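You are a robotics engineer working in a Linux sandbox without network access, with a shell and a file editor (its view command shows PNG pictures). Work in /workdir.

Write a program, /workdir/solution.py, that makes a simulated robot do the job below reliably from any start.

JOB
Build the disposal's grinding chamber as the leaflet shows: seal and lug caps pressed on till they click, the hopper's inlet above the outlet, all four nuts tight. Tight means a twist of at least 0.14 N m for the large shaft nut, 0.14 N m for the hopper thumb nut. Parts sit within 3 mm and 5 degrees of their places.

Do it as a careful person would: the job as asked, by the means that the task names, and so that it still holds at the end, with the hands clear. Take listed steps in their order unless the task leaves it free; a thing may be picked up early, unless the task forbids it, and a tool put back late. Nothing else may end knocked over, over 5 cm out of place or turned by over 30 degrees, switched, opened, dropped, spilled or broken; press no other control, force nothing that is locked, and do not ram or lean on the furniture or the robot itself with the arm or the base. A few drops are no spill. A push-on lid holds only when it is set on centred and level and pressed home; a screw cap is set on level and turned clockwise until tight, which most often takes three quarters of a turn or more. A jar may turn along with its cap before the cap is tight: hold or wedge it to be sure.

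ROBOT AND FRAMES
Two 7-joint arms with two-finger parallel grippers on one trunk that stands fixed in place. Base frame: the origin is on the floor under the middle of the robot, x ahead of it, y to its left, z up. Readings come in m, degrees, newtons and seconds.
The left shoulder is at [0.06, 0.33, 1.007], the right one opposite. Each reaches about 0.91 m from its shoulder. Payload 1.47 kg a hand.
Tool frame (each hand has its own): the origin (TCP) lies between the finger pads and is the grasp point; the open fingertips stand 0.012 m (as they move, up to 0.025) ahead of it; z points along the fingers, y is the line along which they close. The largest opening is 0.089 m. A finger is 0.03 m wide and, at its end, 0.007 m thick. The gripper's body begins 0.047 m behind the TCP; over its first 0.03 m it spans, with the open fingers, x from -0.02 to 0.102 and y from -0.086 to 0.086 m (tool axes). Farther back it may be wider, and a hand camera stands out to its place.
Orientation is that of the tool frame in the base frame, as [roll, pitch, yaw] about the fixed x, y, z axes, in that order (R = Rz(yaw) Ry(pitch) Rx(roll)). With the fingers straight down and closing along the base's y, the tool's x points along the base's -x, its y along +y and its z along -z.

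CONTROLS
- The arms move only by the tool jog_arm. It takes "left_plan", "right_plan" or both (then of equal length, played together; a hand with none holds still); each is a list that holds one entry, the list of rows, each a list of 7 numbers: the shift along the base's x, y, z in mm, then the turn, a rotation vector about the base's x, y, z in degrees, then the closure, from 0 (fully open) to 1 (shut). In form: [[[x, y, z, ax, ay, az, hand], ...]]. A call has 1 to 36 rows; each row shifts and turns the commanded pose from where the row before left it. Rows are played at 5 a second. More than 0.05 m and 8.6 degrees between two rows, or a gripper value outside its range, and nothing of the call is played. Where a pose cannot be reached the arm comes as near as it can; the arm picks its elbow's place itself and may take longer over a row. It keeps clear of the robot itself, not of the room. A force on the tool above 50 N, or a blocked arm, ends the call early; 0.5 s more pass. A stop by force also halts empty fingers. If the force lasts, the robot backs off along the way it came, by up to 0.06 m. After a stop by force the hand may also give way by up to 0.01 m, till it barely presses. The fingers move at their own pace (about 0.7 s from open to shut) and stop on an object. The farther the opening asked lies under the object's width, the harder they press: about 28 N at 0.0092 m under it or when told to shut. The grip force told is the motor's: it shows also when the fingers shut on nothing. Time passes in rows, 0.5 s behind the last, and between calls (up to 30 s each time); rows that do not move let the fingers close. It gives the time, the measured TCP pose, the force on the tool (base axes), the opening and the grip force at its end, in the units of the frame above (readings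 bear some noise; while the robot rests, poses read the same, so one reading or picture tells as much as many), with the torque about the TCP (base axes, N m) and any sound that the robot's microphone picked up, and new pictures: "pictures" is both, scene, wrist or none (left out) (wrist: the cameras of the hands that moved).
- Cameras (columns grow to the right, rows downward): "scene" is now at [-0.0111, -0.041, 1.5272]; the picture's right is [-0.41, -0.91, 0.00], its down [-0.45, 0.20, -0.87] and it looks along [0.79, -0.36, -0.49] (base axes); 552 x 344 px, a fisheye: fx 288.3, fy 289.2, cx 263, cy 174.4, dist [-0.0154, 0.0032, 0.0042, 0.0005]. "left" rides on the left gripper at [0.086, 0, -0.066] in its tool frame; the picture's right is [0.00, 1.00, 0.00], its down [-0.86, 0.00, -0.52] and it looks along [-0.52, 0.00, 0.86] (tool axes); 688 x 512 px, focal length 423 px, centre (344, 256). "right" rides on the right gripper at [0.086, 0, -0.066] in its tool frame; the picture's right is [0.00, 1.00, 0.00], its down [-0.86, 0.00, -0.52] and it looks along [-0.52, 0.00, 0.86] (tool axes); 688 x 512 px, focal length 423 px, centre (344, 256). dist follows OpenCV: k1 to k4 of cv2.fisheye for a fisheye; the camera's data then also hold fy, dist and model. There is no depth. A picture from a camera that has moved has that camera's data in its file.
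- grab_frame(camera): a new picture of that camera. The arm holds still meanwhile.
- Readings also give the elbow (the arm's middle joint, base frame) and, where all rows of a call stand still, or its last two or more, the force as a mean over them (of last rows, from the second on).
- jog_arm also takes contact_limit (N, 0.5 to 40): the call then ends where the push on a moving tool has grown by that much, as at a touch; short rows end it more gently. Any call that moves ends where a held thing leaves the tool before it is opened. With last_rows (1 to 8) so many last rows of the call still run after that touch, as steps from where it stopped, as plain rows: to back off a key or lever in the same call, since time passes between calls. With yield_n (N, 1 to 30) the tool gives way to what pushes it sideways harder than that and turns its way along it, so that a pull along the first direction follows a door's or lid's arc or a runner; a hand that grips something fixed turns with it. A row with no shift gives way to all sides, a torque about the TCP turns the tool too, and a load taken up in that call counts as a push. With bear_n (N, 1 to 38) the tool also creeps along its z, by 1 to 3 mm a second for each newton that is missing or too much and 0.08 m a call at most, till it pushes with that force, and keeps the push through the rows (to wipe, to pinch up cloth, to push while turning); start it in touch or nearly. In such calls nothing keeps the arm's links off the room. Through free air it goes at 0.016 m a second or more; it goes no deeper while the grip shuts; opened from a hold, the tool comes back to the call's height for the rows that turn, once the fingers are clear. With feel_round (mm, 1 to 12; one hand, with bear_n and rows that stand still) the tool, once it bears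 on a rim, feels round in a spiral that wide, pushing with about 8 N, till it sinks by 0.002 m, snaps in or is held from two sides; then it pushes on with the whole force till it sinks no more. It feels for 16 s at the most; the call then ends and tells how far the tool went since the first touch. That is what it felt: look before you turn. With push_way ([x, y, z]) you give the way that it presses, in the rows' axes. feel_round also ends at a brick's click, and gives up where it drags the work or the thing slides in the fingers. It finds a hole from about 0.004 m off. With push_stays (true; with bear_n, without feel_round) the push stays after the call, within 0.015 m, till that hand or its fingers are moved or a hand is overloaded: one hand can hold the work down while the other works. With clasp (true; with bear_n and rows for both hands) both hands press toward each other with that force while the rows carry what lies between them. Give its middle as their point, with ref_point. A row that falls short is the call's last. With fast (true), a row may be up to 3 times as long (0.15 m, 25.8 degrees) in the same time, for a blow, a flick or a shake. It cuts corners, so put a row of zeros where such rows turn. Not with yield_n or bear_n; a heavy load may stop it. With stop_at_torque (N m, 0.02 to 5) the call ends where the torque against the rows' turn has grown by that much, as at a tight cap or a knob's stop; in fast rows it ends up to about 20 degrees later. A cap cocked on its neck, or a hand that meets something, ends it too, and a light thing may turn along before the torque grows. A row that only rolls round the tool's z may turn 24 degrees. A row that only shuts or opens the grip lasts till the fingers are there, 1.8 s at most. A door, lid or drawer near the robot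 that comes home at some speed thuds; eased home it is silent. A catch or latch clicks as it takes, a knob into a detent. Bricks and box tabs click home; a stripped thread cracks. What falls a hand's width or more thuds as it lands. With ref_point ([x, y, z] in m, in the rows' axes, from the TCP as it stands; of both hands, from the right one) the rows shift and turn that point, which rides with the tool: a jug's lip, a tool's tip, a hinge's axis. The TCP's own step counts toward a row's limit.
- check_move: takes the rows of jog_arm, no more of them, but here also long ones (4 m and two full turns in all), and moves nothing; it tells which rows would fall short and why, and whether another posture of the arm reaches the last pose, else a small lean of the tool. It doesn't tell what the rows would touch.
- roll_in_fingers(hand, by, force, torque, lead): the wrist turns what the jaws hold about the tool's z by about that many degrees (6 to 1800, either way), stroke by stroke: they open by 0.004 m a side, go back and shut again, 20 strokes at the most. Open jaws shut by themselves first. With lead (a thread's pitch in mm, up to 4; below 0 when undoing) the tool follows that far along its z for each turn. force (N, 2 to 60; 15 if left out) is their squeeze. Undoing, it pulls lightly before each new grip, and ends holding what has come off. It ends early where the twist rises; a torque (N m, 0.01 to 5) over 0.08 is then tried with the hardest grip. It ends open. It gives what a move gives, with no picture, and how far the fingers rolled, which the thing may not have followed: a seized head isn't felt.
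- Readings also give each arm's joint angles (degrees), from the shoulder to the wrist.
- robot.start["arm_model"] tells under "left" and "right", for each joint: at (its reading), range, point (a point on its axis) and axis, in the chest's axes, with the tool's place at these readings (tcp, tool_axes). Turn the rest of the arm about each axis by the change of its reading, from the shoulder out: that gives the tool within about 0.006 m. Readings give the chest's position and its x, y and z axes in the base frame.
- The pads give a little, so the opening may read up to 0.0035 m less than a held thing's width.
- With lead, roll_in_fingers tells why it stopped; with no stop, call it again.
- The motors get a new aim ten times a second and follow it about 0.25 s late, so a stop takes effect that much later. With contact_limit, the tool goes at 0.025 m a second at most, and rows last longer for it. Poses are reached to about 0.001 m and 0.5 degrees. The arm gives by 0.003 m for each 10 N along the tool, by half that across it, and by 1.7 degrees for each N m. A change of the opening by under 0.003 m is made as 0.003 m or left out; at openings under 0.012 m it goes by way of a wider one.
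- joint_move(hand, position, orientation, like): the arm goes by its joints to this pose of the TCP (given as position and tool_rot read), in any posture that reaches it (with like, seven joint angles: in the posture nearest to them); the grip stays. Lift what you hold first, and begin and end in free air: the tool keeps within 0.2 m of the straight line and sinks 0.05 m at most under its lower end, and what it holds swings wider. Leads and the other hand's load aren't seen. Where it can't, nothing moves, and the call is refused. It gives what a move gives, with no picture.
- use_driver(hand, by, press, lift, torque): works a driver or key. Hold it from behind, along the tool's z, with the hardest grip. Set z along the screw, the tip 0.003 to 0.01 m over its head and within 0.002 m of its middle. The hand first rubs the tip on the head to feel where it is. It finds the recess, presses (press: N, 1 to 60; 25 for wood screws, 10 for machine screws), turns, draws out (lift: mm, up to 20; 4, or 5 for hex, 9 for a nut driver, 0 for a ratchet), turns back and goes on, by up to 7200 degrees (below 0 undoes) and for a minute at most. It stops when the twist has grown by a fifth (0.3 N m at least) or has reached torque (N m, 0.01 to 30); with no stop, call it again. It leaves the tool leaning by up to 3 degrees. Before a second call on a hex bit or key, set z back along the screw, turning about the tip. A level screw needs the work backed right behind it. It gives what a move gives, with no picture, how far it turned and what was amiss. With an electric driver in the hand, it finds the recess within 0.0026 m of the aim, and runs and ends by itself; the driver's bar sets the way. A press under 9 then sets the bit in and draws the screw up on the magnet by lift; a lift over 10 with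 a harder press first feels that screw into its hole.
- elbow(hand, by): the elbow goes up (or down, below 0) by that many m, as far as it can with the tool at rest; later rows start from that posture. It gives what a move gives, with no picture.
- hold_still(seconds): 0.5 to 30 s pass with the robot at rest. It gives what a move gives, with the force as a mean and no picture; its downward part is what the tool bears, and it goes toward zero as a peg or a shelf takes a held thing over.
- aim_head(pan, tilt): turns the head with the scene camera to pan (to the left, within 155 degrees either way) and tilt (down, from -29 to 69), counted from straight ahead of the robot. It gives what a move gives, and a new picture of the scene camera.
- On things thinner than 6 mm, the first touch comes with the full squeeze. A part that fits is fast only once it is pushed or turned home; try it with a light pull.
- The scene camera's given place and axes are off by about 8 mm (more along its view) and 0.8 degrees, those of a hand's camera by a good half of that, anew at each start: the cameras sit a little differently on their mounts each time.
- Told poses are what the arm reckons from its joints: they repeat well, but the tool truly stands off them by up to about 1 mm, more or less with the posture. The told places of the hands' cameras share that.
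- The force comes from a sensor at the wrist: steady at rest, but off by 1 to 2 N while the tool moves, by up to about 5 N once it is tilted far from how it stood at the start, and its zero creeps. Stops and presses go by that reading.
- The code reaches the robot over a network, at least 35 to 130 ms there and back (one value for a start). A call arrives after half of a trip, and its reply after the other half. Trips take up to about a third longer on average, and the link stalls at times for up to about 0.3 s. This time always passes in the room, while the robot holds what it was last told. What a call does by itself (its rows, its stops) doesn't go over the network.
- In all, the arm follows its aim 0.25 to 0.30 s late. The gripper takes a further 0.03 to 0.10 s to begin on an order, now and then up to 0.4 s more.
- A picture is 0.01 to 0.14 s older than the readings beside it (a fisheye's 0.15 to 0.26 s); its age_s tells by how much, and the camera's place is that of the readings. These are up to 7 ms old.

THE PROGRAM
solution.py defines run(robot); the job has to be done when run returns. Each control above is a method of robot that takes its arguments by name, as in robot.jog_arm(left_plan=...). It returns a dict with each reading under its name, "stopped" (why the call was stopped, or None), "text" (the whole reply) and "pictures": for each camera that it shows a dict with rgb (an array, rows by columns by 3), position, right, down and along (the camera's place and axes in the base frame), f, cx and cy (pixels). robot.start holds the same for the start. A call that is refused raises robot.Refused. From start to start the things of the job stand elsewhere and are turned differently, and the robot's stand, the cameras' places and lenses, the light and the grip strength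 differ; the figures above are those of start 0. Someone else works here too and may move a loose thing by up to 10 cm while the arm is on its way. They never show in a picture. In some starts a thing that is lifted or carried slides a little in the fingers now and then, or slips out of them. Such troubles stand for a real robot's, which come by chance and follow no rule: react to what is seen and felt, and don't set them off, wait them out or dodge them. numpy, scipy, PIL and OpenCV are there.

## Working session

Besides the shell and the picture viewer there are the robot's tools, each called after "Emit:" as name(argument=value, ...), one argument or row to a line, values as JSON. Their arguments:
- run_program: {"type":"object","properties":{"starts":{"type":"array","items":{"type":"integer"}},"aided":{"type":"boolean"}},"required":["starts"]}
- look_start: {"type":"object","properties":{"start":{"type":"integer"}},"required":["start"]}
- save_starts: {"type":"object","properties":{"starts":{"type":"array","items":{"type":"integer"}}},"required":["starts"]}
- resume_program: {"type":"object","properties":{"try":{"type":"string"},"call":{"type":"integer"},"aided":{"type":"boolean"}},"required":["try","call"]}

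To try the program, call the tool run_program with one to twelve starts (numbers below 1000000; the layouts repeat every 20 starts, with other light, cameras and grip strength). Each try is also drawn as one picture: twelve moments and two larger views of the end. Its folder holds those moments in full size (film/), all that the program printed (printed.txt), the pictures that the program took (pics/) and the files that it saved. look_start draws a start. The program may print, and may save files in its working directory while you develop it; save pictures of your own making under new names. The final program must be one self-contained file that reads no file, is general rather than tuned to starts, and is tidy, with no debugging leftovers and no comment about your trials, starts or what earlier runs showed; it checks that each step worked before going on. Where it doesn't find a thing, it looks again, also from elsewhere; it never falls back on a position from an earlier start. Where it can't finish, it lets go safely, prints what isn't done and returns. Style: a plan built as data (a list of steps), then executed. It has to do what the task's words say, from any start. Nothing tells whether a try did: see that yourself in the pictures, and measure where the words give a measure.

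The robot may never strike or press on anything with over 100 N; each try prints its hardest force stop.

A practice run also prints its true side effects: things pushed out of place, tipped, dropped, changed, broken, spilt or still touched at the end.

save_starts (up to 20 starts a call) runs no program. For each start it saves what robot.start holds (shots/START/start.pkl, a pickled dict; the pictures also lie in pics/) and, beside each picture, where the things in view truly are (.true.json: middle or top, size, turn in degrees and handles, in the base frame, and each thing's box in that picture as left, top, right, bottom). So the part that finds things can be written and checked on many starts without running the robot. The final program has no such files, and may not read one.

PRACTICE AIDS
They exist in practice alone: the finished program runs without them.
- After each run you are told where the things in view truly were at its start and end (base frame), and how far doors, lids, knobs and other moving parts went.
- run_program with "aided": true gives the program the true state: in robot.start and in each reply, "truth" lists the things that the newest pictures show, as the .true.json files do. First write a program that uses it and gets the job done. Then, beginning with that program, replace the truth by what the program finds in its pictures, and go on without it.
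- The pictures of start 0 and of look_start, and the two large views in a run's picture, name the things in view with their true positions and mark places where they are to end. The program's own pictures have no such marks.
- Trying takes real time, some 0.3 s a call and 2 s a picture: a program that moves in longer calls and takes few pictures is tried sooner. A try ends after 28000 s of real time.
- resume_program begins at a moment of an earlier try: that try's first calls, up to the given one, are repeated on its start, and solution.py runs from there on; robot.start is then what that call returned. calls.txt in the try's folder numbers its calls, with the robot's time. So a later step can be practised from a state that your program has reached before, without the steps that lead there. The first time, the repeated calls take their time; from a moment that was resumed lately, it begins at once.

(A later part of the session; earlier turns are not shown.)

Emit:
run_program(
  starts=[1],
  aided=true,
)

```text
start 1: the program ran to its end; ended at 232 s after 87 calls; force stops 0; side effects: none; picture: runs/007_start1/film.png
truly, at the start (base frame, m): compact disposal motor middle [0.447, -0.023, 0.825], turned -93.0 degrees; shaft spacer middle [0.288, -0.281, 0.749], turned -90.0 degrees; flywheel middle [0.506, -0.374, 0.754], turned -90.0 degrees; swivel lug middle [0.347, -0.229, 0.748], turned -90.0 degrees; swivel lug middle [0.346, -0.285, 0.748], turned -90.0 degrees; grind ring middle [0.503, -0.252, 0.762], turned -90.0 degrees; body gasket middle [0.375, 0.305, 0.756], turned -92.0 degrees; hopper middle [0.525, 0.247, 0.796], turned -92.0 degrees; shaft seal middle [0.289, -0.225, 0.748], turned -90.0 degrees; large shaft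 nut middle [0.288, -0.337, 0.75], turned -90.0 degrees; lug cap middle [0.346, -0.338, 0.749], turned -90.0 degrees; lug cap middle [0.346, -0.394, 0.749], turned -90.0 degrees; hopper thumb nut middle [0.288, -0.393, 0.75], turned -90.0 degrees; hopper thumb nut middle [0.404, -0.282, 0.75], turned -90.0 degrees; hopper thumb nut middle [0.404, -0.338, 0.75], turned -90.0 degrees; flywheel tray middle [0.406, -0.31, 0.745], turned -90.0 degrees
truly, at the end (base frame, m): compact disposal motor middle [0.447, -0.023, 0.825], turned -93.0 degrees; flywheel middle [0.445, -0.023, 0.89], turned 86.0 degrees; swivel lug middle [0.347, -0.229, 0.748], turned -90.0 degrees; swivel lug middle [0.346, -0.285, 0.748], turned -90.0 degrees; grind ring middle [0.503, -0.252, 0.762], turned -90.0 degrees; body gasket middle [0.375, 0.305, 0.756], turned -92.0 degrees; hopper middle [0.525, 0.247, 0.796], turned -92.0 degrees; large shaft nut middle [0.445, -0.023, 0.909], turned -177.0 degrees; lug cap middle [0.346, -0.338, 0.749], turned -90.0 degrees; lug cap middle [0.346, -0.394, 0.749], turned -90.0 degrees; hopper thumb nut middle [0.288, -0.393, 0.75], turned -90.0 degrees; hopper thumb nut middle [0.404, -0.282, 0.75], turned -90.0 degrees; hopper thumb nut middle [0.404, -0.338, 0.75], turned -90.0 degrees; hopper tray middle [0.463, 0.267, 0.746], turned -92.0 degrees; flywheel tray middle [0.406, -0.31, 0.745], turned -90.0 degrees; grinding chamber leaflet middle [0.725, -0.266, 0.873], turned -97.0 degrees
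.1 [445.2, -23.1, 937.1] [-180.0, 0.1, 40.1] F [-2.0, -2.3, 5.1] M [-0.05, 0.05, -0.01] 26.1 28.2  ['hardest press of base, trunk or arm so far: 60 N', 'stops so far: 2']
turn 108.4 [445.2, -23.0, 936.9] [-180.0, 0.0, -4.8] F [-0.9, -1.0, 2.4] M [-0.04, -0.01, 0.02] 26.1 27.9  ['hardest press of base, trunk or arm so far: 60 N', 'stops so far: 2']
turn 109.7 [445.3, -23.0, 936.8] [180.0, 0.0, -49.8] F [-1.3, -1.2, 3.4] M [-0.07, 0.02, 0.02] 26.1 28.5  ['hardest press of base, trunk or arm so far: 60 N', 'stops so far: 2']
turn 111.0 [445.3, -22.9, 936.6] [180.0, 0.0, -95.0] F [-1.6, -1.0, 4.1] M [-0.08, -0.05, 0.02] 26.1 27.9  ['hardest press of base, trunk or arm so far: 60 N', 'stops so far: 2']
     large shaft nut [0.445, -0.023, 0.914] 175.0 0 [0.908, 0.92]
roll 144.0 [445.7, -22.6, 934.6] [179.7, 0.0, 40.1] F [-0.1, 0.0, -0.2] M [-0.01, -0.02, 0.0] 38.9 0.1  ['hardest press of base, trunk or arm so far: 60 N', 'stops so far: 2', 'fingers rolled: 360.0', 'strokes: 4']
     flywheel [0.445, -0.023, 0.89] 86.0 0 [0.88, 0.9]
     large shaft nut [0.445, -0.023, 0.913] 175.0 0 [0.907, 0.919]
     flywheel tray [0.406, -0.31, 0.745] -90.0 0 [0.74, 0.751]
roll 172.6 [445.4, -22.9, 933.7] [179.9, -0.2, 39.8] F [-0.3, 0.0, -0.1] M [0.0, -0.05, -0.01] 38.9 0.1  ['hardest press of base, trunk or arm so far: 60 N', 'stops so far: 2', 'fingers rolled: 360.0', 'strokes: 4']
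     flywheel [0.445, -0.023, 0.89] 86.0 0 [0.88, 0.9]
     large shaft nut [0.445, -0.023, 0.911] 175.0 0 [0.905, 0.917]
     flywheel tray [0.406, -0.31, 0.745] -90.0 0 [0.74, 0.751]
roll 200.9 [445.4, -22.8, 932.8] [179.6, 0.1, 39.8] F [-0.1, -0.1, 0.0] M [0.01, -0.02, -0.01] 38.3 0.0  ['hardest press of base, trunk or arm so far: 60 N', 'stops so far: 2', 'fingers rolled: 360.0', 'strokes: 4']
     flywheel [0.445, -0.023, 0.89] 86.0 0 [0.88, 0.9]
     large shaft nut [0.445, -0.023, 0.91] 177.0 0 [0.904, 0.916]
     flywheel tray [0.406, -0.31, 0.745] -90.0 0 [0.74, 0.751]
roll 229.5 [445.3, -22.6, 932.0] [179.3, -0.4, 40.2] F [-0.3, 0.3, 0.0] M [-0.04, -0.05, -0.01] 39.1 0.0  ['hardest press of base, trunk or arm so far: 60 N', 'stops so far: 2', 'fingers rolled: 360.0', 'strokes: 4']
     flywheel [0.445, -0.023, 0.89] 86.0 0 [0.88, 0.9]
     large shaft nut [0.445, -0.023, 0.909] -177.0 0 [0.903, 0.915]
     flywheel tray [0.406, -0.31, 0.745] -90.0 0 [0.74, 0.751]
     flywheel [0.445, -0.023, 0.89] 86.0 0 [0.88, 0.9]
     large shaft nut [0.445, -0.023, 0.909] -177.0 0 [0.903, 0.915]
```

```bash
cd /workdir; cut -c1-420 runs/007_start1/printed.txt
```

```text
JM 10.0 [290.7, -227.2, 930.0] [179.3, -0.1, 19.7] F [0.0, 0.1, -0.4] M [-0.03, -0.01, -0.01] 88.7 0.0 stopped (right hand): the arm was blocked (forearm on something outside); the commanded pose is now the measur ['the right forearm leant on something, up to 21 N', 'stops so far: 1', 'stopped (right hand): the arm was blocked (forearm on something outside); the commanded pose is now the measured one']
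open 48 11.2 [290.3, -226.8, 930.0] [179.3, -0.1, 19.7] F [0.1, 0.2, -0.5] M [-0.03, 0.01, 0.0] 47.6 0.1  ['stops so far: 1']
grip 15.3 [287.9, -225.6, 771.3] [179.3, -0.1, 19.7] F [-0.3, 0.1, 0.7] M [-0.05, -0.03, 0.0] 26.1 28.0  ['stops so far: 1']
lifted 17.4 [287.4, -226.0, 979.3] [179.4, 0.0, 19.6] F [0.3, -0.2, -0.4] M [0.03, 0.03, 0.0] 25.5 28.5  ['stops so far: 1']
over 23.0 [444.4, -23.8, 943.6] [179.8, -0.1, 40.0] F [0.0, 0.2, -0.2] M [-0.03, 0.01, 0.0] 25.5 28.0  ['stops so far: 1']
down 25.9 [444.9, -23.1, 903.7] [179.8, -0.1, 40.0] F [-0.2, 0.4, -0.2] M [-0.07, -0.03, -0.01] 34.5 27.8  ['stops so far: 1']
touch 30.2 [444.7, -23.1, 896.3] [179.8, -0.1, 40.0] F [-0.1, -0.2, 0.1] M [-0.04, 0.0, -0.01] 34.5 27.8 stopped in row 12 (right hand): the force on the tool changed by as much as was asked; the commanded pose now  ['stops so far: 1']
bear12 32.1 [444.7, -23.5, 888.7] [-179.9, -0.2, 40.0] F [-5.1, -4.4, 11.4] M [0.0, 0.04, 0.0] 34.5 28.1  ['stops so far: 1']
bear28 33.9 [445.3, -23.1, 885.6] [-180.0, -0.1, 39.9] F [-12.2, -10.3, 29.4] M [-0.26, 0.31, -0.04] 34.5 27.8  ['heard: snap', 'stops so far: 1']
     shaft seal [0.445, -0.023, 0.866] -68.0 0 [0.861, 0.87]
open 38 42.1 [288.3, -281.3, 929.3] [-179.8, 0.0, 10.2] F [-0.1, 0.2, -0.3] M [-0.02, -0.01, -0.01] 37.7 0.0  ['the right forearm leant on something, up to 20 N', 'stops so far: 1']
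grip 46.3 [288.3, -281.7, 771.2] [-179.8, 0.0, 10.2] F [-0.2, 0.1, -0.1] M [-0.03, -0.03, -0.01] 25.5 27.8  ['stops so far: 1']
lifted 49.5 [289.1, -281.5, 975.1] [179.9, 0.3, 10.1] F [0.1, 0.0, -0.2] M [-0.01, 0.01, -0.01] 25.5 28.2 stopped in row 7 (right hand): the arm was blocked (forearm on something outside); the commanded pose is now t ['the right forearm leant on something, up to 60 N', 'hardest press of base, trunk or arm so far: 60 N', 'stops so far: 2']
over 55.2 [444.5, -23.3, 943.6] [-179.9, 0.0, 40.1] F [-0.3, -0.1, -0.1] M [0.01, -0.03, 0.0] 25.5 27.6  ['hardest press of base, trunk or arm so far: 60 N', 'stops so far: 2']
down 59.6 [444.9, -22.8, 897.2] [-179.9, 0.0, 40.1] F [-0.2, -0.4, 0.6] M [0.04, -0.02, 0.0] 25.5 27.5 stopped in row 17 (right hand): the force on the tool changed by as much as was asked; the commanded pose now  ['hardest press of base, trunk or arm so far: 60 N', 'stops so far: 2']
     shaft spacer [0.445, -0.023, 0.875] -61.0 0 [0.87, 0.88]
open 40 67.5 [505.6, -374.6, 930.2] [179.9, 0.1, -90.3] F [-0.2, 0.1, -0.3] M [-0.02, -0.03, -0.01] 39.7 0.1  ['hardest press of base, trunk or arm so far: 60 N', 'stops so far: 2']
grip 71.4 [506.0, -374.8, 777.3] [179.9, 0.1, -90.3] F [0.7, -0.2, -0.4] M [-0.02, 0.0, 0.01] 26.4 27.9  ['hardest press of base, trunk or arm so far: 60 N', 'stops so far: 2']
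lifted 73.5 [505.0, -374.4, 980.1] [179.8, 0.1, -90.3] F [-0.2, 0.1, -3.0] M [-0.01, -0.03, 0.0] 26.4 27.9  ['hardest press of base, trunk or arm so far: 60 N', 'stops so far: 2']
over 79.1 [444.7, -23.0, 949.9] [-179.9, -0.1, 86.5] F [-0.1, -0.4, -2.7] M [0.06, -0.03, -0.01] 26.4 28.0  ['hardest press of base, trunk or arm so far: 60 N', 'stops so far: 2']
down 82.7 [445.5, -23.2, 913.8] [-179.9, -0.1, 86.5] F [-0.4, 0.0, -2.4] M [-0.03, -0.06, -0.01] 26.4 27.9 stopped in row 14 (right hand): the force on the tool changed by as much as was asked; the commanded pose now  ['hardest press of base, trunk or arm so far: 60 N', 'stops so far: 2']
     flywheel [0.445, -0.023, 0.89] 86.0 0 [0.88, 0.9]
     flywheel tray [0.406, -0.31, 0.745] -90.0 0 [0.74, 0.751]
open 38 89.9 [288.0, -337.4, 930.1] [-180.0, 0.1, 0.1] F [0.0, 0.0, 0.0] M [0.0, 0.0, -0.01] 36.5 0.1  ['hardest press of base, trunk or arm so far: 60 N', 'stops so far: 2']
grip 93.8 [288.6, -337.5, 772.4] [180.0, 0.2, 0.1] F [-0.1, 0.1, -0.3] M [-0.02, -0.03, -0.01] 26.1 28.0  ['hardest press of base, trunk or arm so far: 60 N', 'stops so far: 2']
lifted 95.9 [288.3, -337.4, 980.3] [180.0, 0.2, 0.1] F [-0.3, 0.0, -1.1] M [-0.01, -0.05, -0.01] 26.1 27.9  ['hardest press of base, trunk or arm so far: 60 N', 'stops so far: 2']
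over 101.5 [445.2, -22.8, 945.5] [-180.0, 0.1, 40.1] F [-0.5, 0.2, -0.6] M [-0.03, -0.08, 0.0] 26.1 27.9  ['hardest press of base, trunk or arm so far: 60 N', 'stops so far: 2']
down 104.5 [445.2, -23.1, 937.1] [-180.0, 0.1, 40.1] F [-0.3, -1.0, 0.3] M [0.01, -0.01, 0.0] 26.1 28.1 stopped in row 11 (right hand): the force on the tool changed by as much as was asked; the commanded pose now  ['hardest press of base, trunk or arm so far: 60 N', 'stops so far: 2']
bear 107.1 [445.2, -23.1, 937.1] [-180.0, 0.1, 40.1] F [-2.0, -2.3, 5.1] M [-0.05, 0.05, -0.01] 26.1 28.2  ['hardest press of base, trunk or arm so far: 60 N', 'stops so far: 2']
turn 108.4 [445.2, -23.0, 936.9] [-180.0, 0.0, -4.8] F [-0.9, -1.0, 2.4] M [-0.04, -0.01, 0.02] 26.1 27.9  ['hardest press of base, trunk or arm so far: 60 N', 'stops so far: 2']
turn 109.7 [445.3, -23.0, 936.8] [180.0, 0.0, -49.8] F [-1.3, -1.2, 3.4] M [-0.07, 0.02, 0.02] 26.1 28.5  ['hardest press of base, trunk or arm so far: 60 N', 'stops so far: 2']
turn 111.0 [445.3, -22.9, 936.6] [180.0, 0.0, -95.0] F [-1.6, -1.0, 4.1] M [-0.08, -0.05, 0.02] 26.1 27.9  ['hardest press of base, trunk or arm so far: 60 N', 'stops so far: 2']
     large shaft nut [0.445, -0.023, 0.914] 175.0 0 [0.908, 0.92]
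roll 144.0 [445.7, -22.6, 934.6] [179.7, 0.0, 40.1] F [-0.1, 0.0, -0.2] M [-0.01, -0.02, 0.0] 38.9 0.1  ['hardest press of base, trunk or arm so far: 60 N', 'stops so far: 2', 'fingers rolled: 360.0', 'strokes: 4']
     flywheel [0.445, -0.023, 0.89] 86.0 0 [0.88, 0.9]
     large shaft nut [0.445, -0.023, 0.913] 175.0 0 [0.907, 0.919]
     flywheel tray [0.406, -0.31, 0.745] -90.0 0 [0.74, 0.751]
roll 172.6 [445.4, -22.9, 933.7] [179.9, -0.2, 39.8] F [-0.3, 0.0, -0.1] M [0.0, -0.05, -0.01] 38.9 0.1  ['hardest press of base, trunk or arm so far: 60 N', 'stops so far: 2', 'fingers rolled: 360.0', 'strokes: 4']
     flywheel [0.445, -0.023, 0.89] 86.0 0 [0.88, 0.9]
     large shaft nut [0.445, -0.023, 0.911] 175.0 0 [0.905, 0.917]
     flywheel tray [0.406, -0.31, 0.745] -90.0 0 [0.74, 0.751]
roll 200.9 [445.4, -22.8, 932.8] [179.6, 0.1, 39.8] F [-0.1, -0.1, 0.0] M [0.01, -0.02, -0.01] 38.3 0.0  ['hardest press of base, trunk or arm so far: 60 N', 'stops so far: 2', 'fingers rolled: 360.0', 'strokes: 4']
     flywheel [0.445, -0.023, 0.89] 86.0 0 [0.88, 0.9]
     large shaft nut [0.445, -0.023, 0.91] 177.0 0 [0.904, 0.916]
     flywheel tray [0.406, -0.31, 0.745] -90.0 0 [0.74, 0.751]
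roll 229.5 [445.3, -22.6, 932.0] [179.3, -0.4, 40.2] F [-0.3, 0.3, 0.0] M [-0.04, -0.05, -0.01] 39.1 0.0  ['hardest press of base, trunk or arm so far: 60 N', 'stops so far: 2', 'fingers rolled: 360.0', 'strokes: 4']
     flywheel [0.445, -0.023, 0.89] 86.0 0 [0.88, 0.9]
     large shaft nut [0.445, -0.023, 0.909] -177.0 0 [0.903, 0.915]
     flywheel tray [0.406, -0.31, 0.745] -90.0 0 [0.74, 0.751]
     flywheel [0.445, -0.023, 0.89] 86.0 0 [0.88, 0.9]
     large shaft nut [0.445, -0.023, 0.909] -177.0 0 [0.903, 0.915]
```

```bash
cd /workdir; ls; ls dev runs; cat dev/kin.py; cat dev/eng.py
```

```text
dev
pics
runs
shots
solution.py
start0
dev:
ba.py
base.py
eng.py
exp.py
kin.py
m1.py
m2.py
m3.py
m4.py
m5.py
mont.py
t_kin.py

runs:
002_start1
003_start1
004_start1
005_start0
005_start1
005_start6
006_start1
007_start1
import numpy as np
from scipy.spatial.transform import Rotation as Rot
def rot(v): return Rot.from_rotvec(v).as_matrix()
def Rz(a): return rot([0,0,np.radians(a)])
def Ry(a): return rot([0,np.radians(a),0])
def frame(R=np.eye(3),p=(0,0,0)):
    T=np.eye(4);T[:3,:3]=R;T[:3,3]=p;return T
def attitude(az,lean): return Rz(az)@Ry(-lean)@np.diag([1.,-1,-1])
class Kin:
    def __init__(s,start,h):
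        m=start['arm_model'][h]; C=frame(np.array(start['chest axes']).T,start['chest position'])
        s.at=np.radians(m['at']); s.lim=np.radians(m['range']); s.w=np.array(m['axis'])@C[:3,:3].T; s.w/=np.linalg.norm(s.w,axis=1)[:,None]
        s.p=np.array(m['point'])@C[:3,:3].T+C[:3,3]; s.T0=C@frame(Rot.from_matrix(np.array(m['tool_axes']).T).as_matrix(),m['tcp'])
        s.sign=np.sign(s.w[0,2]); s.shoulder=s.p[1]
    def fk(s,q):
        N=len(q);R=np.tile(np.eye(3),(N,1,1));t=np.zeros((N,3));W=[];P=[]
        for i in range(7):
            W.append(R@s.w[i]);P.append(R@s.p[i]+t)
            R=R@rot((q[:,i]-s.at[i])[:,None]*s.w[i]); t=P[-1]-R@s.p[i]
        return R@s.T0[:3,:3],R@s.T0[:3,3]+t,np.stack(W,1),np.stack(P,1)
    def ik(s,T,j3=0.0):
        T=np.asarray(T).reshape(-1,4,4);N=len(T);d=T[:,:3,3]-s.shoulder;az=np.arctan2(d[:,1],d[:,0])
        q=np.tile(np.radians([0,10,j3,100,0,70,0.]),(N,1));q[:,0]=s.sign*az-q[:,2]
        R=s.fk(q)[0];x=np.einsum('nji,nj->ni',R,T[:,:3,0]);W=s.fk(q)[2]
        q[:,6]=np.arctan2(x[:,1],x[:,0])*np.sign((W[:,6]*R[:,:,2]).sum(1))
        use=[0,1,3,4,5,6]
        for it in range(30):
            R,p,W,P=s.fk(q);e=np.c_[T[:,:3,3]-p,0.25*Rot.from_matrix(T[:,:3,:3]@R.transpose(0,2,1)).as_rotvec()]
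            J=np.concatenate([np.cross(W,p[:,None]-P),0.25*W],2).transpose(0,2,1)[:,:,use]
            dq=np.linalg.solve(J.transpose(0,2,1)@J+1e-4*np.eye(6),(J.transpose(0,2,1)@e[...,None]))[...,0]
            q[:,use]+=dq*np.minimum(1,0.4/(abs(dq).max(1,keepdims=True)+1e-9))
            q[:,6]=(q[:,6]+np.pi)%(2*np.pi)-np.pi
            q[:,:6]=np.clip(q[:,:6],s.lim[:6,0],s.lim[:6,1]); q[:,3]=np.maximum(q[:,3],np.radians(26))
        return np.degrees(q),np.linalg.norm(e,axis=1)
import numpy as np, cv2, json, glob
from scipy.spatial.transform import Rotation as Rot
MM=1e-3
def rot(v): return Rot.from_rotvec(v).as_matrix()
def Rz(a): return rot([0,0,np.radians(a)])
def frame(R=np.eye(3),p=(0,0,0)):
    T=np.eye(4);T[:3,:3]=R;T[:3,3]=p;return T
def apply(T,P): return P@T[:3,:3].T+T[:3,3]
inv=np.linalg.inv
class Round:
    def __init__(s,r,z0,z1,hole=0,at=(0,0),draw='tbsh',n=None):
        s.r,s.z0,s.z1,s.hole=r*MM,z0*MM,z1*MM,hole*MM; s.at=np.array(at)*MM; s.draw=draw; s.n=n or (32 if r<12.2 else 48 if r<25 else 120)
    def edges(s,eye):
        a=(np.arange(s.n)+.5)*2*np.pi/s.n; u=np.c_[np.cos(a),np.sin(a),0*a]; t=np.c_[-u[:,1],u[:,0],0*a]; out=[]
        for k,r,z in (('t',s.r,s.z1),('b',s.r,s.z0),('h',s.hole,s.z1),('l',s.hole,s.z0)):
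            if k in s.draw and r>0: out.append((u*r+[*s.at,z],t))
        if 's' in s.draw:
            d=eye[:2]-s.at; a0=np.arctan2(d[1],d[0]); da=np.arccos(min(1,s.r/np.hypot(*d))); z=s.z0+(s.z1-s.z0)*(np.arange(6)+.5)/6
            for a in (a0-da,a0+da): out.append((np.c_[0*z+s.at[0]+s.r*np.cos(a),0*z+s.at[1]+s.r*np.sin(a),z],np.tile([0,0,1.],(6,1))))
        return out
    def hides(s,P,D,e=1.5e-4):
        ta,tb=(s.z0+e-P[:,2])/D[:,2],(s.z1-e-P[:,2])/D[:,2]
        t0,t1=np.clip(np.minimum(ta,tb),0,1),np.clip(np.maximum(ta,tb),0,1)
        q,d=P[:,:2]-s.at,D[:,:2]; tm=np.clip(-(q*d).sum(1)/((d*d).sum(1)+1e-15),t0,t1)
        rho=lambda t:np.linalg.norm(q+d*t[:,None],axis=1)
        return (t1>t0)&(rho(tm)<s.r-e)&(np.maximum(rho(t0),rho(t1))>s.hole+e)
class Slab:
    def __init__(s,pts,z0,z1,turn=0,draw='tb',n=8):
        s.v=np.array(pts)*MM@Rz(turn)[:2,:2].T; s.z0,s.z1,s.draw,s.n=z0*MM,z1*MM,draw,n
    def edges(s,eye):
        out=[]; f=((np.arange(s.n)+.5)/s.n)[:,None]
        for k,z in (('t',s.z1),('b',s.z0)):
            if k in s.draw:
                for a,b in zip(s.v[:-1],s.v[1:]):
                    out.append((np.c_[a+(b-a)*f,0*f+z],np.tile([*(b-a)/np.linalg.norm(b-a),0],(s.n,1))))
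        return out
    def hides(s,P,D,e=1.5e-4):
        d=np.roll(s.v,-1,0)-s.v; n=np.c_[d[:,1],-d[:,0],0*d[:,0]]/np.linalg.norm(d,axis=1)[:,None]
        N=np.r_[n,[[0,0,1],[0,0,-1]]]; c=np.r_[(n[:,:2]*s.v).sum(1),s.z1,-s.z0]-e
        den=D@N.T; t=(c-P@N.T)/np.where(abs(den)<1e-12,1e-12,den)
        return np.where(den<0,t,0).max(1).clip(0)<np.where(den>=0,t,1).min(1).clip(None,1)
class View:
    def __init__(s,f):
        j=json.load(open(f.replace('.png','.json'))); R=np.array([j['right'],j['down'],j['along']]).T;u,_,vt=np.linalg.svd(R)
        s.told=frame(u@vt,j['position']); s.rgb=cv2.imread(f)[...,::-1].copy(); s.f=j['f']; s.c=np.array([j['cx'],j['cy']])-0.5
        s.img=cv2.GaussianBlur(np.log(s.rgb.astype(np.float32)+25),(0,0),0.7); s.name=f
        s.mask=np.zeros(s.rgb.shape[:2],np.uint8)
        for poly in ([(0,512),(100,335),(155,335),(185,425),(125,512)],[(688,512),(580,335),(510,335),(480,425),(540,512)]): cv2.fillPoly(s.mask,[np.array(poly)],1)
    def pose(s,cal): return s.told@frame(rot(cal[3:6]),cal[:3])
    def project(s,P,cal):
        Q=apply(inv(s.pose(cal)),P); n=Q[:,:2]/Q[:,2:]
        if len(cal)>6: n=n*(1+cal[6]+cal[7]*(n**2).sum(1,keepdims=True))
        return n*s.f+s.c
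def samples(model,T,v,cal):
    eye=apply(inv(T),v.pose(cal)[:3,3]); E=[e for m in model for e in m.edges(eye)]
    return np.concatenate([e[0] for e in E]),np.concatenate([e[1] for e in E]),eye
def match(model,T,v,cal,sig):
    P,Tn,eye=samples(model,T,v,cal); ok=np.ones(len(P),bool)
    for m in model: ok&=~m.hides(P,eye-P)
    uv=v.project(apply(T,P),cal); t=v.project(apply(T,P+Tn*1e-4),cal)-uv; t/=np.linalg.norm(t,axis=1)[:,None]+1e-12; n=np.c_[-t[:,1],t[:,0]]
    ok&=(uv>4).all(1)&(uv<[683,507]).all(1); ok[ok]&=v.mask[uv[ok,1].astype(int),uv[ok,0].astype(int)]==0
    idx=np.flatnonzero(ok); uv,n,t=uv[idx],n[idx],t[idx]
    if not len(idx): return idx,uv,n,np.zeros(0),np.zeros(0)
    d=np.arange(-np.ceil(2.5*sig)-1.5,np.ceil(2.5*sig)+1.6,0.5); prof=0
    for o in (-1,0,1):
        g=(uv[:,None]+n[:,None]*d[None,:,None]+t[:,None]*o).astype(np.float32); prof=prof+cv2.remap(v.img,g[...,0],g[...,1],cv2.INTER_CUBIC,borderMode=cv2.BORDER_REPLICATE)/3
    g=np.linalg.norm(prof[:,2:]-prof[:,:-2],axis=2)/np.sqrt(3); d=d[1:-1]
    pk=(g[:,1:-1]>=g[:,:-2])&(g[:,1:-1]>g[:,2:]); st=g[:,1:-1]**2/(g[:,1:-1]**2+0.03**2)*g[:,1:-1]**0.3
    k=(pk*st*np.exp(-0.5*(d[1:-1]/(sig*1.3))**2)).argmax(1); i=np.arange(len(k)); a,b,c=g[i,k],g[i,k+1],g[i,k+2]
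    off=d[k+1]+np.clip(0.25*(a-c)/(a-2*b+c-1e-9),-.5,.5); w=pk[i,k]*b**2/(b**2+0.03**2)
    return idx,uv+n*off[:,None],n,w,off
def solve(build,x,views,free,sigs=(6,4,3,2,1.5,1,1,0.8,0.8),verbose=False):
    """x: dict; build(x)->list of (model,T,view,cal)"""
    x=dict(x)
    for sig in sigs:
        S=build(x); Ms=[match(*s,sig) for s in S]
        def res(x):
            return np.concatenate([((s[2].project(apply(s[1],samples(*s)[0][m[0]]),s[3])-m[1])*m[2]).sum(1) for s,m in zip(build(x),Ms)])
        r=res(x); J=np.array([(res({**x,k:x[k]+0.01})-r)/0.01 for k in free]).T; w0=np.concatenate([m[3] for m in Ms]); dx=np.zeros(len(free))
        for it in range(5):
            w=w0/(1+((r+J@dx)/(0.6*sig))**2); dx=-np.linalg.solve((J.T*w)@J+1e-2*np.eye(len(free)),(J.T*w)@r)
        for k,d in zip(free,dx): x[k]+=d
    e=r+J@dx
    return x,np.median(abs(e[w0>.5])),np.mean((abs(e)<1)*w0)
def draw(model,T,v,cal,s=3,box=None,im=None):
    if im is None: im=cv2.resize(((v.rgb/255.)**0.7*255).astype(np.uint8),None,fx=s,fy=s,interpolation=cv2.INTER_CUBIC)
    idx,q,n,w,off=match(model,T,v,cal,1); uv=q-n*off[:,None]
    for p,o,ww in zip(uv,off,w): cv2.circle(im,tuple(np.round(((p+.5)*s-.5)*16).astype(int)),20,(0,255,0) if abs(o)<.7 and ww>.4 else (255,0,0),-1,cv2.LINE_AA,4)
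    return im,uv
def sheet(items,out,cols=3,size=600):
    from PIL import Image
    M=Image.new('RGB',(size*cols,size*((len(items)+cols-1)//cols)))
    for k,it in enumerate(items):
        im,uv=draw(*it,s=4); c=(uv.max(0)+uv.min(0))/2*4; h=(uv.max(0)-uv.min(0)).max()*2+25
        M.paste(Image.fromarray(im).crop((c[0]-h,c[1]-h,c[0]+h,c[1]+h)).resize((size,size),Image.LANCZOS),((k%cols)*size,(k//cols)*size))
    M.save(out)
def calof(x): return np.r_[np.array([x['c0'],x['c1'],x['c2']])*MM,np.radians([x['c3'],x['c4'],x['c5']]),x.get('cf',0)*.01,x.get('ck',0)*.01]
```

```bash
cd /workdir; cat solution.py; cat dev/m1.py; cat dev/mont.py
```

```text
import numpy as np
from scipy.spatial.transform import Rotation as Rot
def rot(v): return Rot.from_rotvec(v).as_matrix()
def Rz(a): return rot([0,0,np.radians(a)])
def Ry(a): return rot([0,np.radians(a),0])
def frame(R=np.eye(3),p=(0,0,0)):
    T=np.eye(4);T[:3,:3]=R;T[:3,3]=p;return T
def attitude(az,lean): return Rz(az)@Ry(-lean)@np.diag([1.,-1,-1])
class Kin:
    def __init__(s,start,h):
        m=start['arm_model'][h]; C=frame(np.array(start['chest axes']).T,start['chest position'])
        s.at=np.radians(m['at']); s.lim=np.radians(m['range']); s.w=np.array(m['axis'])@C[:3,:3].T; s.w/=np.linalg.norm(s.w,axis=1)[:,None]
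        s.p=np.array(m['point'])@C[:3,:3].T+C[:3,3]; s.T0=C@frame(Rot.from_matrix(np.array(m['tool_axes']).T).as_matrix(),m['tcp'])
        s.sign=np.sign(s.w[0,2]); s.shoulder=s.p[1]
    def fk(s,q):
        N=len(q);R=np.tile(np.eye(3),(N,1,1));t=np.zeros((N,3));W=[];P=[]
        for i in range(7):
            W.append(R@s.w[i]);P.append(R@s.p[i]+t)
            R=R@rot((q[:,i]-s.at[i])[:,None]*s.w[i]); t=P[-1]-R@s.p[i]
        return R@s.T0[:3,:3],R@s.T0[:3,3]+t,np.stack(W,1),np.stack(P,1)
    def ik(s,T,j3=0.0):
        T=np.asarray(T).reshape(-1,4,4);N=len(T);d=T[:,:3,3]-s.shoulder;az=np.arctan2(d[:,1],d[:,0])
        q=np.tile(np.radians([0,10,j3,100,0,70,0.]),(N,1));q[:,0]=s.sign*az-q[:,2]
        R=s.fk(q)[0];x=np.einsum('nji,nj->ni',R,T[:,:3,0]);W=s.fk(q)[2]
        q[:,6]=np.arctan2(x[:,1],x[:,0])*np.sign((W[:,6]*R[:,:,2]).sum(1))
        use=[0,1,3,4,5,6]
        for it in range(30):
            R,p,W,P=s.fk(q);e=np.c_[T[:,:3,3]-p,0.25*Rot.from_matrix(T[:,:3,:3]@R.transpose(0,2,1)).as_rotvec()]
            J=np.concatenate([np.cross(W,p[:,None]-P),0.25*W],2).transpose(0,2,1)[:,:,use]
            dq=np.linalg.solve(J.transpose(0,2,1)@J+1e-4*np.eye(6),(J.transpose(0,2,1)@e[...,None]))[...,0]
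            q[:,use]+=dq*np.minimum(1,0.4/(abs(dq).max(1,keepdims=True)+1e-9))
            q[:,6]=(q[:,6]+np.pi)%(2*np.pi)-np.pi
            q[:,:6]=np.clip(q[:,:6],s.lim[:6,0],s.lim[:6,1]); q[:,3]=np.maximum(q[:,3],np.radians(26))
        return np.degrees(q),np.linalg.norm(e,axis=1)
CAM_P = np.array([0.086, 0, -0.066]); CAM_A = np.array([-0.5185, 0, 0.855])
SKIP=('clock','left_','right_','chest','head pan','stopped in','right joints','left joints')
class H:
    def __init__(s,robot,h,K=None):
        s.r=robot;s.h=h;s.o=robot.start;s.g=0.;s.K=K or Kin(robot.start,h);s.sync()
    def sync(s): s.p=np.array(s.o[s.h+'_position']);s.R=Rot.from_euler('xyz',s.o[s.h+'_tool_rot'],degrees=True).as_matrix()
    def show(s,tag=''):
        o,h=s.o,s.h
        print(tag,o['clock'],(np.array(o[h+'_position'])*1000).round(1).tolist(),o[h+'_tool_rot'],'F',o[h+'_force'],'M',o[h+'_moment'],round(o[h+'_opening']*1000,1),o[h+'_finger_force'],(o['stopped'] or '')[:110],[l for l in o['text'].split('\n') if not l.startswith(SKIP)])
    def jm(s,p,R):
        q,e=s.K.ik(frame(R,p))
        s.o=s.r.joint_move(hand=s.h,position=[float(v) for v in p],orientation=[float(v) for v in Rot.from_matrix(R).as_euler('xyz',degrees=True)],like=[float(v) for v in q[0]])
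        s.p=np.array(p,float);s.R=R
        if s.o['stopped']: s.show('JM');s.sync()
    def jog(s,rows,**kw):
        rows=np.array(rows,float);s.o=s.r.jog_arm(**{s.h+'_plan':[rows.tolist()]},**kw)
        if s.o['stopped'] or 'bear_n' in kw: s.sync()
        else:
            s.p=s.p+rows[:,:3].sum(0)/1000
            for r in rows: s.R=rot(np.radians(r[3:6]))@s.R
    def go(s,p,R=None,step=30,**kw):
        R=s.R if R is None else R;d=(np.array(p)-s.p)*1000;v=Rot.from_matrix(R@s.R.T).as_rotvec(degrees=True)
        n=int(min(36,max(1,np.ceil(np.linalg.norm(d)/step),np.ceil(np.linalg.norm(v)/8))));s.jog([[*d/n,*v/n,s.g]]*n,**kw)
    def up(s,dz,**kw): s.go(s.p+[0,0,dz/1000],**kw)
    def grip(s,w):
        s.g=float(np.clip(1-w/89,0,1));s.jog([[0]*6+[s.g]])
    def pic(s):
        s.o=s.r.hold_still(seconds=0.5);return s.r.grab_frame(camera=s.h)
    def pick(s,p,az,w,tip=1.5):
        R=attitude(az,0);s.jm([p[0]/1000,p[1]/1000,0.93],R);s.grip(w+12);s.show('open %s'%(w+12));s.go([p[0]/1000,p[1]/1000,(p[2]+tip+25+10)/1000]);s.up(-10,step=4,contact_limit=5);s.grip(0);s.show('grip');s.go([p[0]/1000,p[1]/1000,0.98]);s.show('lifted')
def truth(o,*names):
    for t in o['truth']:
        if any(n in t['name'] for n in names): print('    ',t['name'],t['centre'],t['yaw'],t['tilt'],t['foot_top_z'])
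def run(robot):
    L=H(robot,'left');A=H(robot,'right')
    L.jm([.4,.3,1.05],attitude(0,0));A.jm([.45,-.3,1.0],attitude(0,0))
    M=np.array([444.8,-23.25,860.9]);my=-93.34
    def over(p,az,z,tip=1.5):
        A.jm([p[0]/1000,p[1]/1000,0.99],attitude(az,0));A.go([p[0]/1000,p[1]/1000,(M[2]+z+25+tip)/1000]);A.pic();A.show('over')
    def leave(w,name):
        A.grip(w+8);A.up(60);truth(A.pic(),name);A.go([A.p[0],A.p[1],.98])
    A.pick([288.3,-225.6,744],20,36);over(M,40,56)
    A.up(-40,step=4,contact_limit=4);A.show('down');A.pic()
    A.up(-18,step=1,contact_limit=4);A.show('touch')
    A.jog([[0]*6+[1]]*6,bear_n=12);A.show('bear12')
    A.jog([[0]*6+[1]]*6,bear_n=28);A.show('bear28')
    leave(36,'seal')
    A.pick([288.03,-281.5,744],10,26);over(M,40,56)
    A.up(-50,step=3,contact_limit=4);A.show('down');leave(26,'spacer')
    A.pick([505.7,-374.6,744],-90.14,28,tip=8);over(M,my+180,56,tip=8)
    A.up(-40,step=3,contact_limit=4);A.show('down');leave(28,'flywheel')
    A.pick([287.8,-337.6,744],0,26,tip=3);over(M,40,56,tip=3)
    A.up(-18,step=1,contact_limit=3);A.show('down');A.pic()
    A.jog([[0]*6+[1]]*4,bear_n=4);A.show('bear')
    for k in range(3):
        A.jog([[0,0,0,0,0,-15,1]]*3,bear_n=4);A.show('turn')
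    A.grip(34);A.jog([[0,0,0,0,0,22.5,A.g]]*6);truth(A.pic(),'shaft nut')
    for k in range(4):
        A.o=robot.roll_in_fingers(hand='right',by=360,force=15,torque=0.2,lead=1.25);A.sync();A.show('roll');truth(robot.grab_frame(camera='right'),'shaft nut','flywheel')
        if A.o['stopped']: break
    A.g=1-34/89;A.up(60);truth(A.pic(),'shaft nut','flywheel')
from eng import *
import pickle
V=[View(f) for f in sorted(glob.glob('/tmp/s4/*.png'))[:14]]
def motor(x):
    m=[Round(x['rf'],-x['hf'],0,draw='tb'),Round(x['rr'],0,x['hr'],x['rri'],draw='tbhl'),Round(x['rc'],0,x['hc']),Round(x['rs'],x['hc'],x['hs'],draw='s'),Round(x['rt'],x['hs'],x['ht']-1,draw='s'),Round(x['rt']-1,x['ht']-1,x['ht'],draw='t')]
    for a in (90,210,330):
        at=(x['R']*np.cos(np.radians(a)),x['R']*np.sin(np.radians(a)))
        m+=[Round(x['rb'],0,x['hb'],at=at),Round(x['rst'],x['hb'],x['hst']-.8,at=at,draw='s'),Round(x['rst']-.8,x['hst']-.8,x['hst'],at=at,draw='t'),
            Slab([(60,-x['e0']),(x['e1'],-x['e2']),(x['e3'],-x['e4']),(x['e3'],x['e4']),(x['e1'],x['e2']),(60,x['e0'])],-x['hf'],0,a)]
    return m
def build(x):
    m=motor(x);T=frame(Rz(x['yaw']),np.array([x['x'],x['y'],x['z']])*MM);c=calof(x)
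    return [(m,T,v,c) for v in V]
x=dict(x=447,y=-23,z=860,yaw=-93,c0=3,c1=2.5,c2=5,c3=-.1,c4=-.1,c5=.1,cf=0,ck=0,rf=70,hf=6,rr=49.5,rri=45,hr=5,rc=9,hc=9,rs=6.4,hs=39,rt=4,ht=51,R=96,rb=10,hb=8,rst=3,hst=27,e0=18,e1=101,e2=9,e3=108,e4=4)
if __name__=='__main__':
    base=['x','y','z','yaw','c0','c1','c2','c3','c4','c5']
    x,e,q=solve(build,x,V,base+['rf','rr','rri','R'],sigs=(8,8,6,6,4,4,3,3));print(e,q,{k:round(float(v),2) for k,v in x.items()})
    x,e,q=solve(build,x,V,[k for k in x if k not in('cf','ck')],sigs=(4,3,3,2,2,1.5,1.5,1,1,1));print(e,q,{k:round(float(v),2) for k,v in x.items()})
    pickle.dump(x,open('/tmp/x.pkl','wb'))
    S=build(x);sheet([S[i] for i in (3,7,10,4,0,13)],'/tmp/a.png',3,660)
import sys, glob
from PIL import Image, ImageDraw
def mont(files, cols, out, rot=False, scale=1.0, crop=None):
    ims=[]
    for f in files:
        im=Image.open(f).convert('RGB')
        if crop: im=im.crop(crop)
        if rot: im=im.rotate(180)
        if scale!=1: im=im.resize((int(im.width*scale),int(im.height*scale)),Image.LANCZOS)
        ImageDraw.Draw(im).text((3,3),'/'.join(f.split('/')[-3::2]),fill=(255,255,0))
        ims.append(im)
    w=max(i.width for i in ims);h=max(i.height for i in ims)
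    M=Image.new('RGB',(w*cols,h*((len(ims)+cols-1)//cols)))
    for k,i in enumerate(ims): M.paste(i,((k%cols)*w,(k//cols)*h))
    M.save(out)
if __name__=='__main__':
    import argparse
    p=argparse.ArgumentParser();p.add_argument('files',nargs='+');p.add_argument('-c',type=int,default=2);p.add_argument('-r',action='store_true');p.add_argument('-s',type=float,default=1);p.add_argument('-o',default='/tmp/m.png');p.add_argument('-k',default=None)
    a=p.parse_args();mont(a.files,a.c,a.o,a.r,a.s,tuple(map(int,a.k.split(','))) if a.k else None)
```

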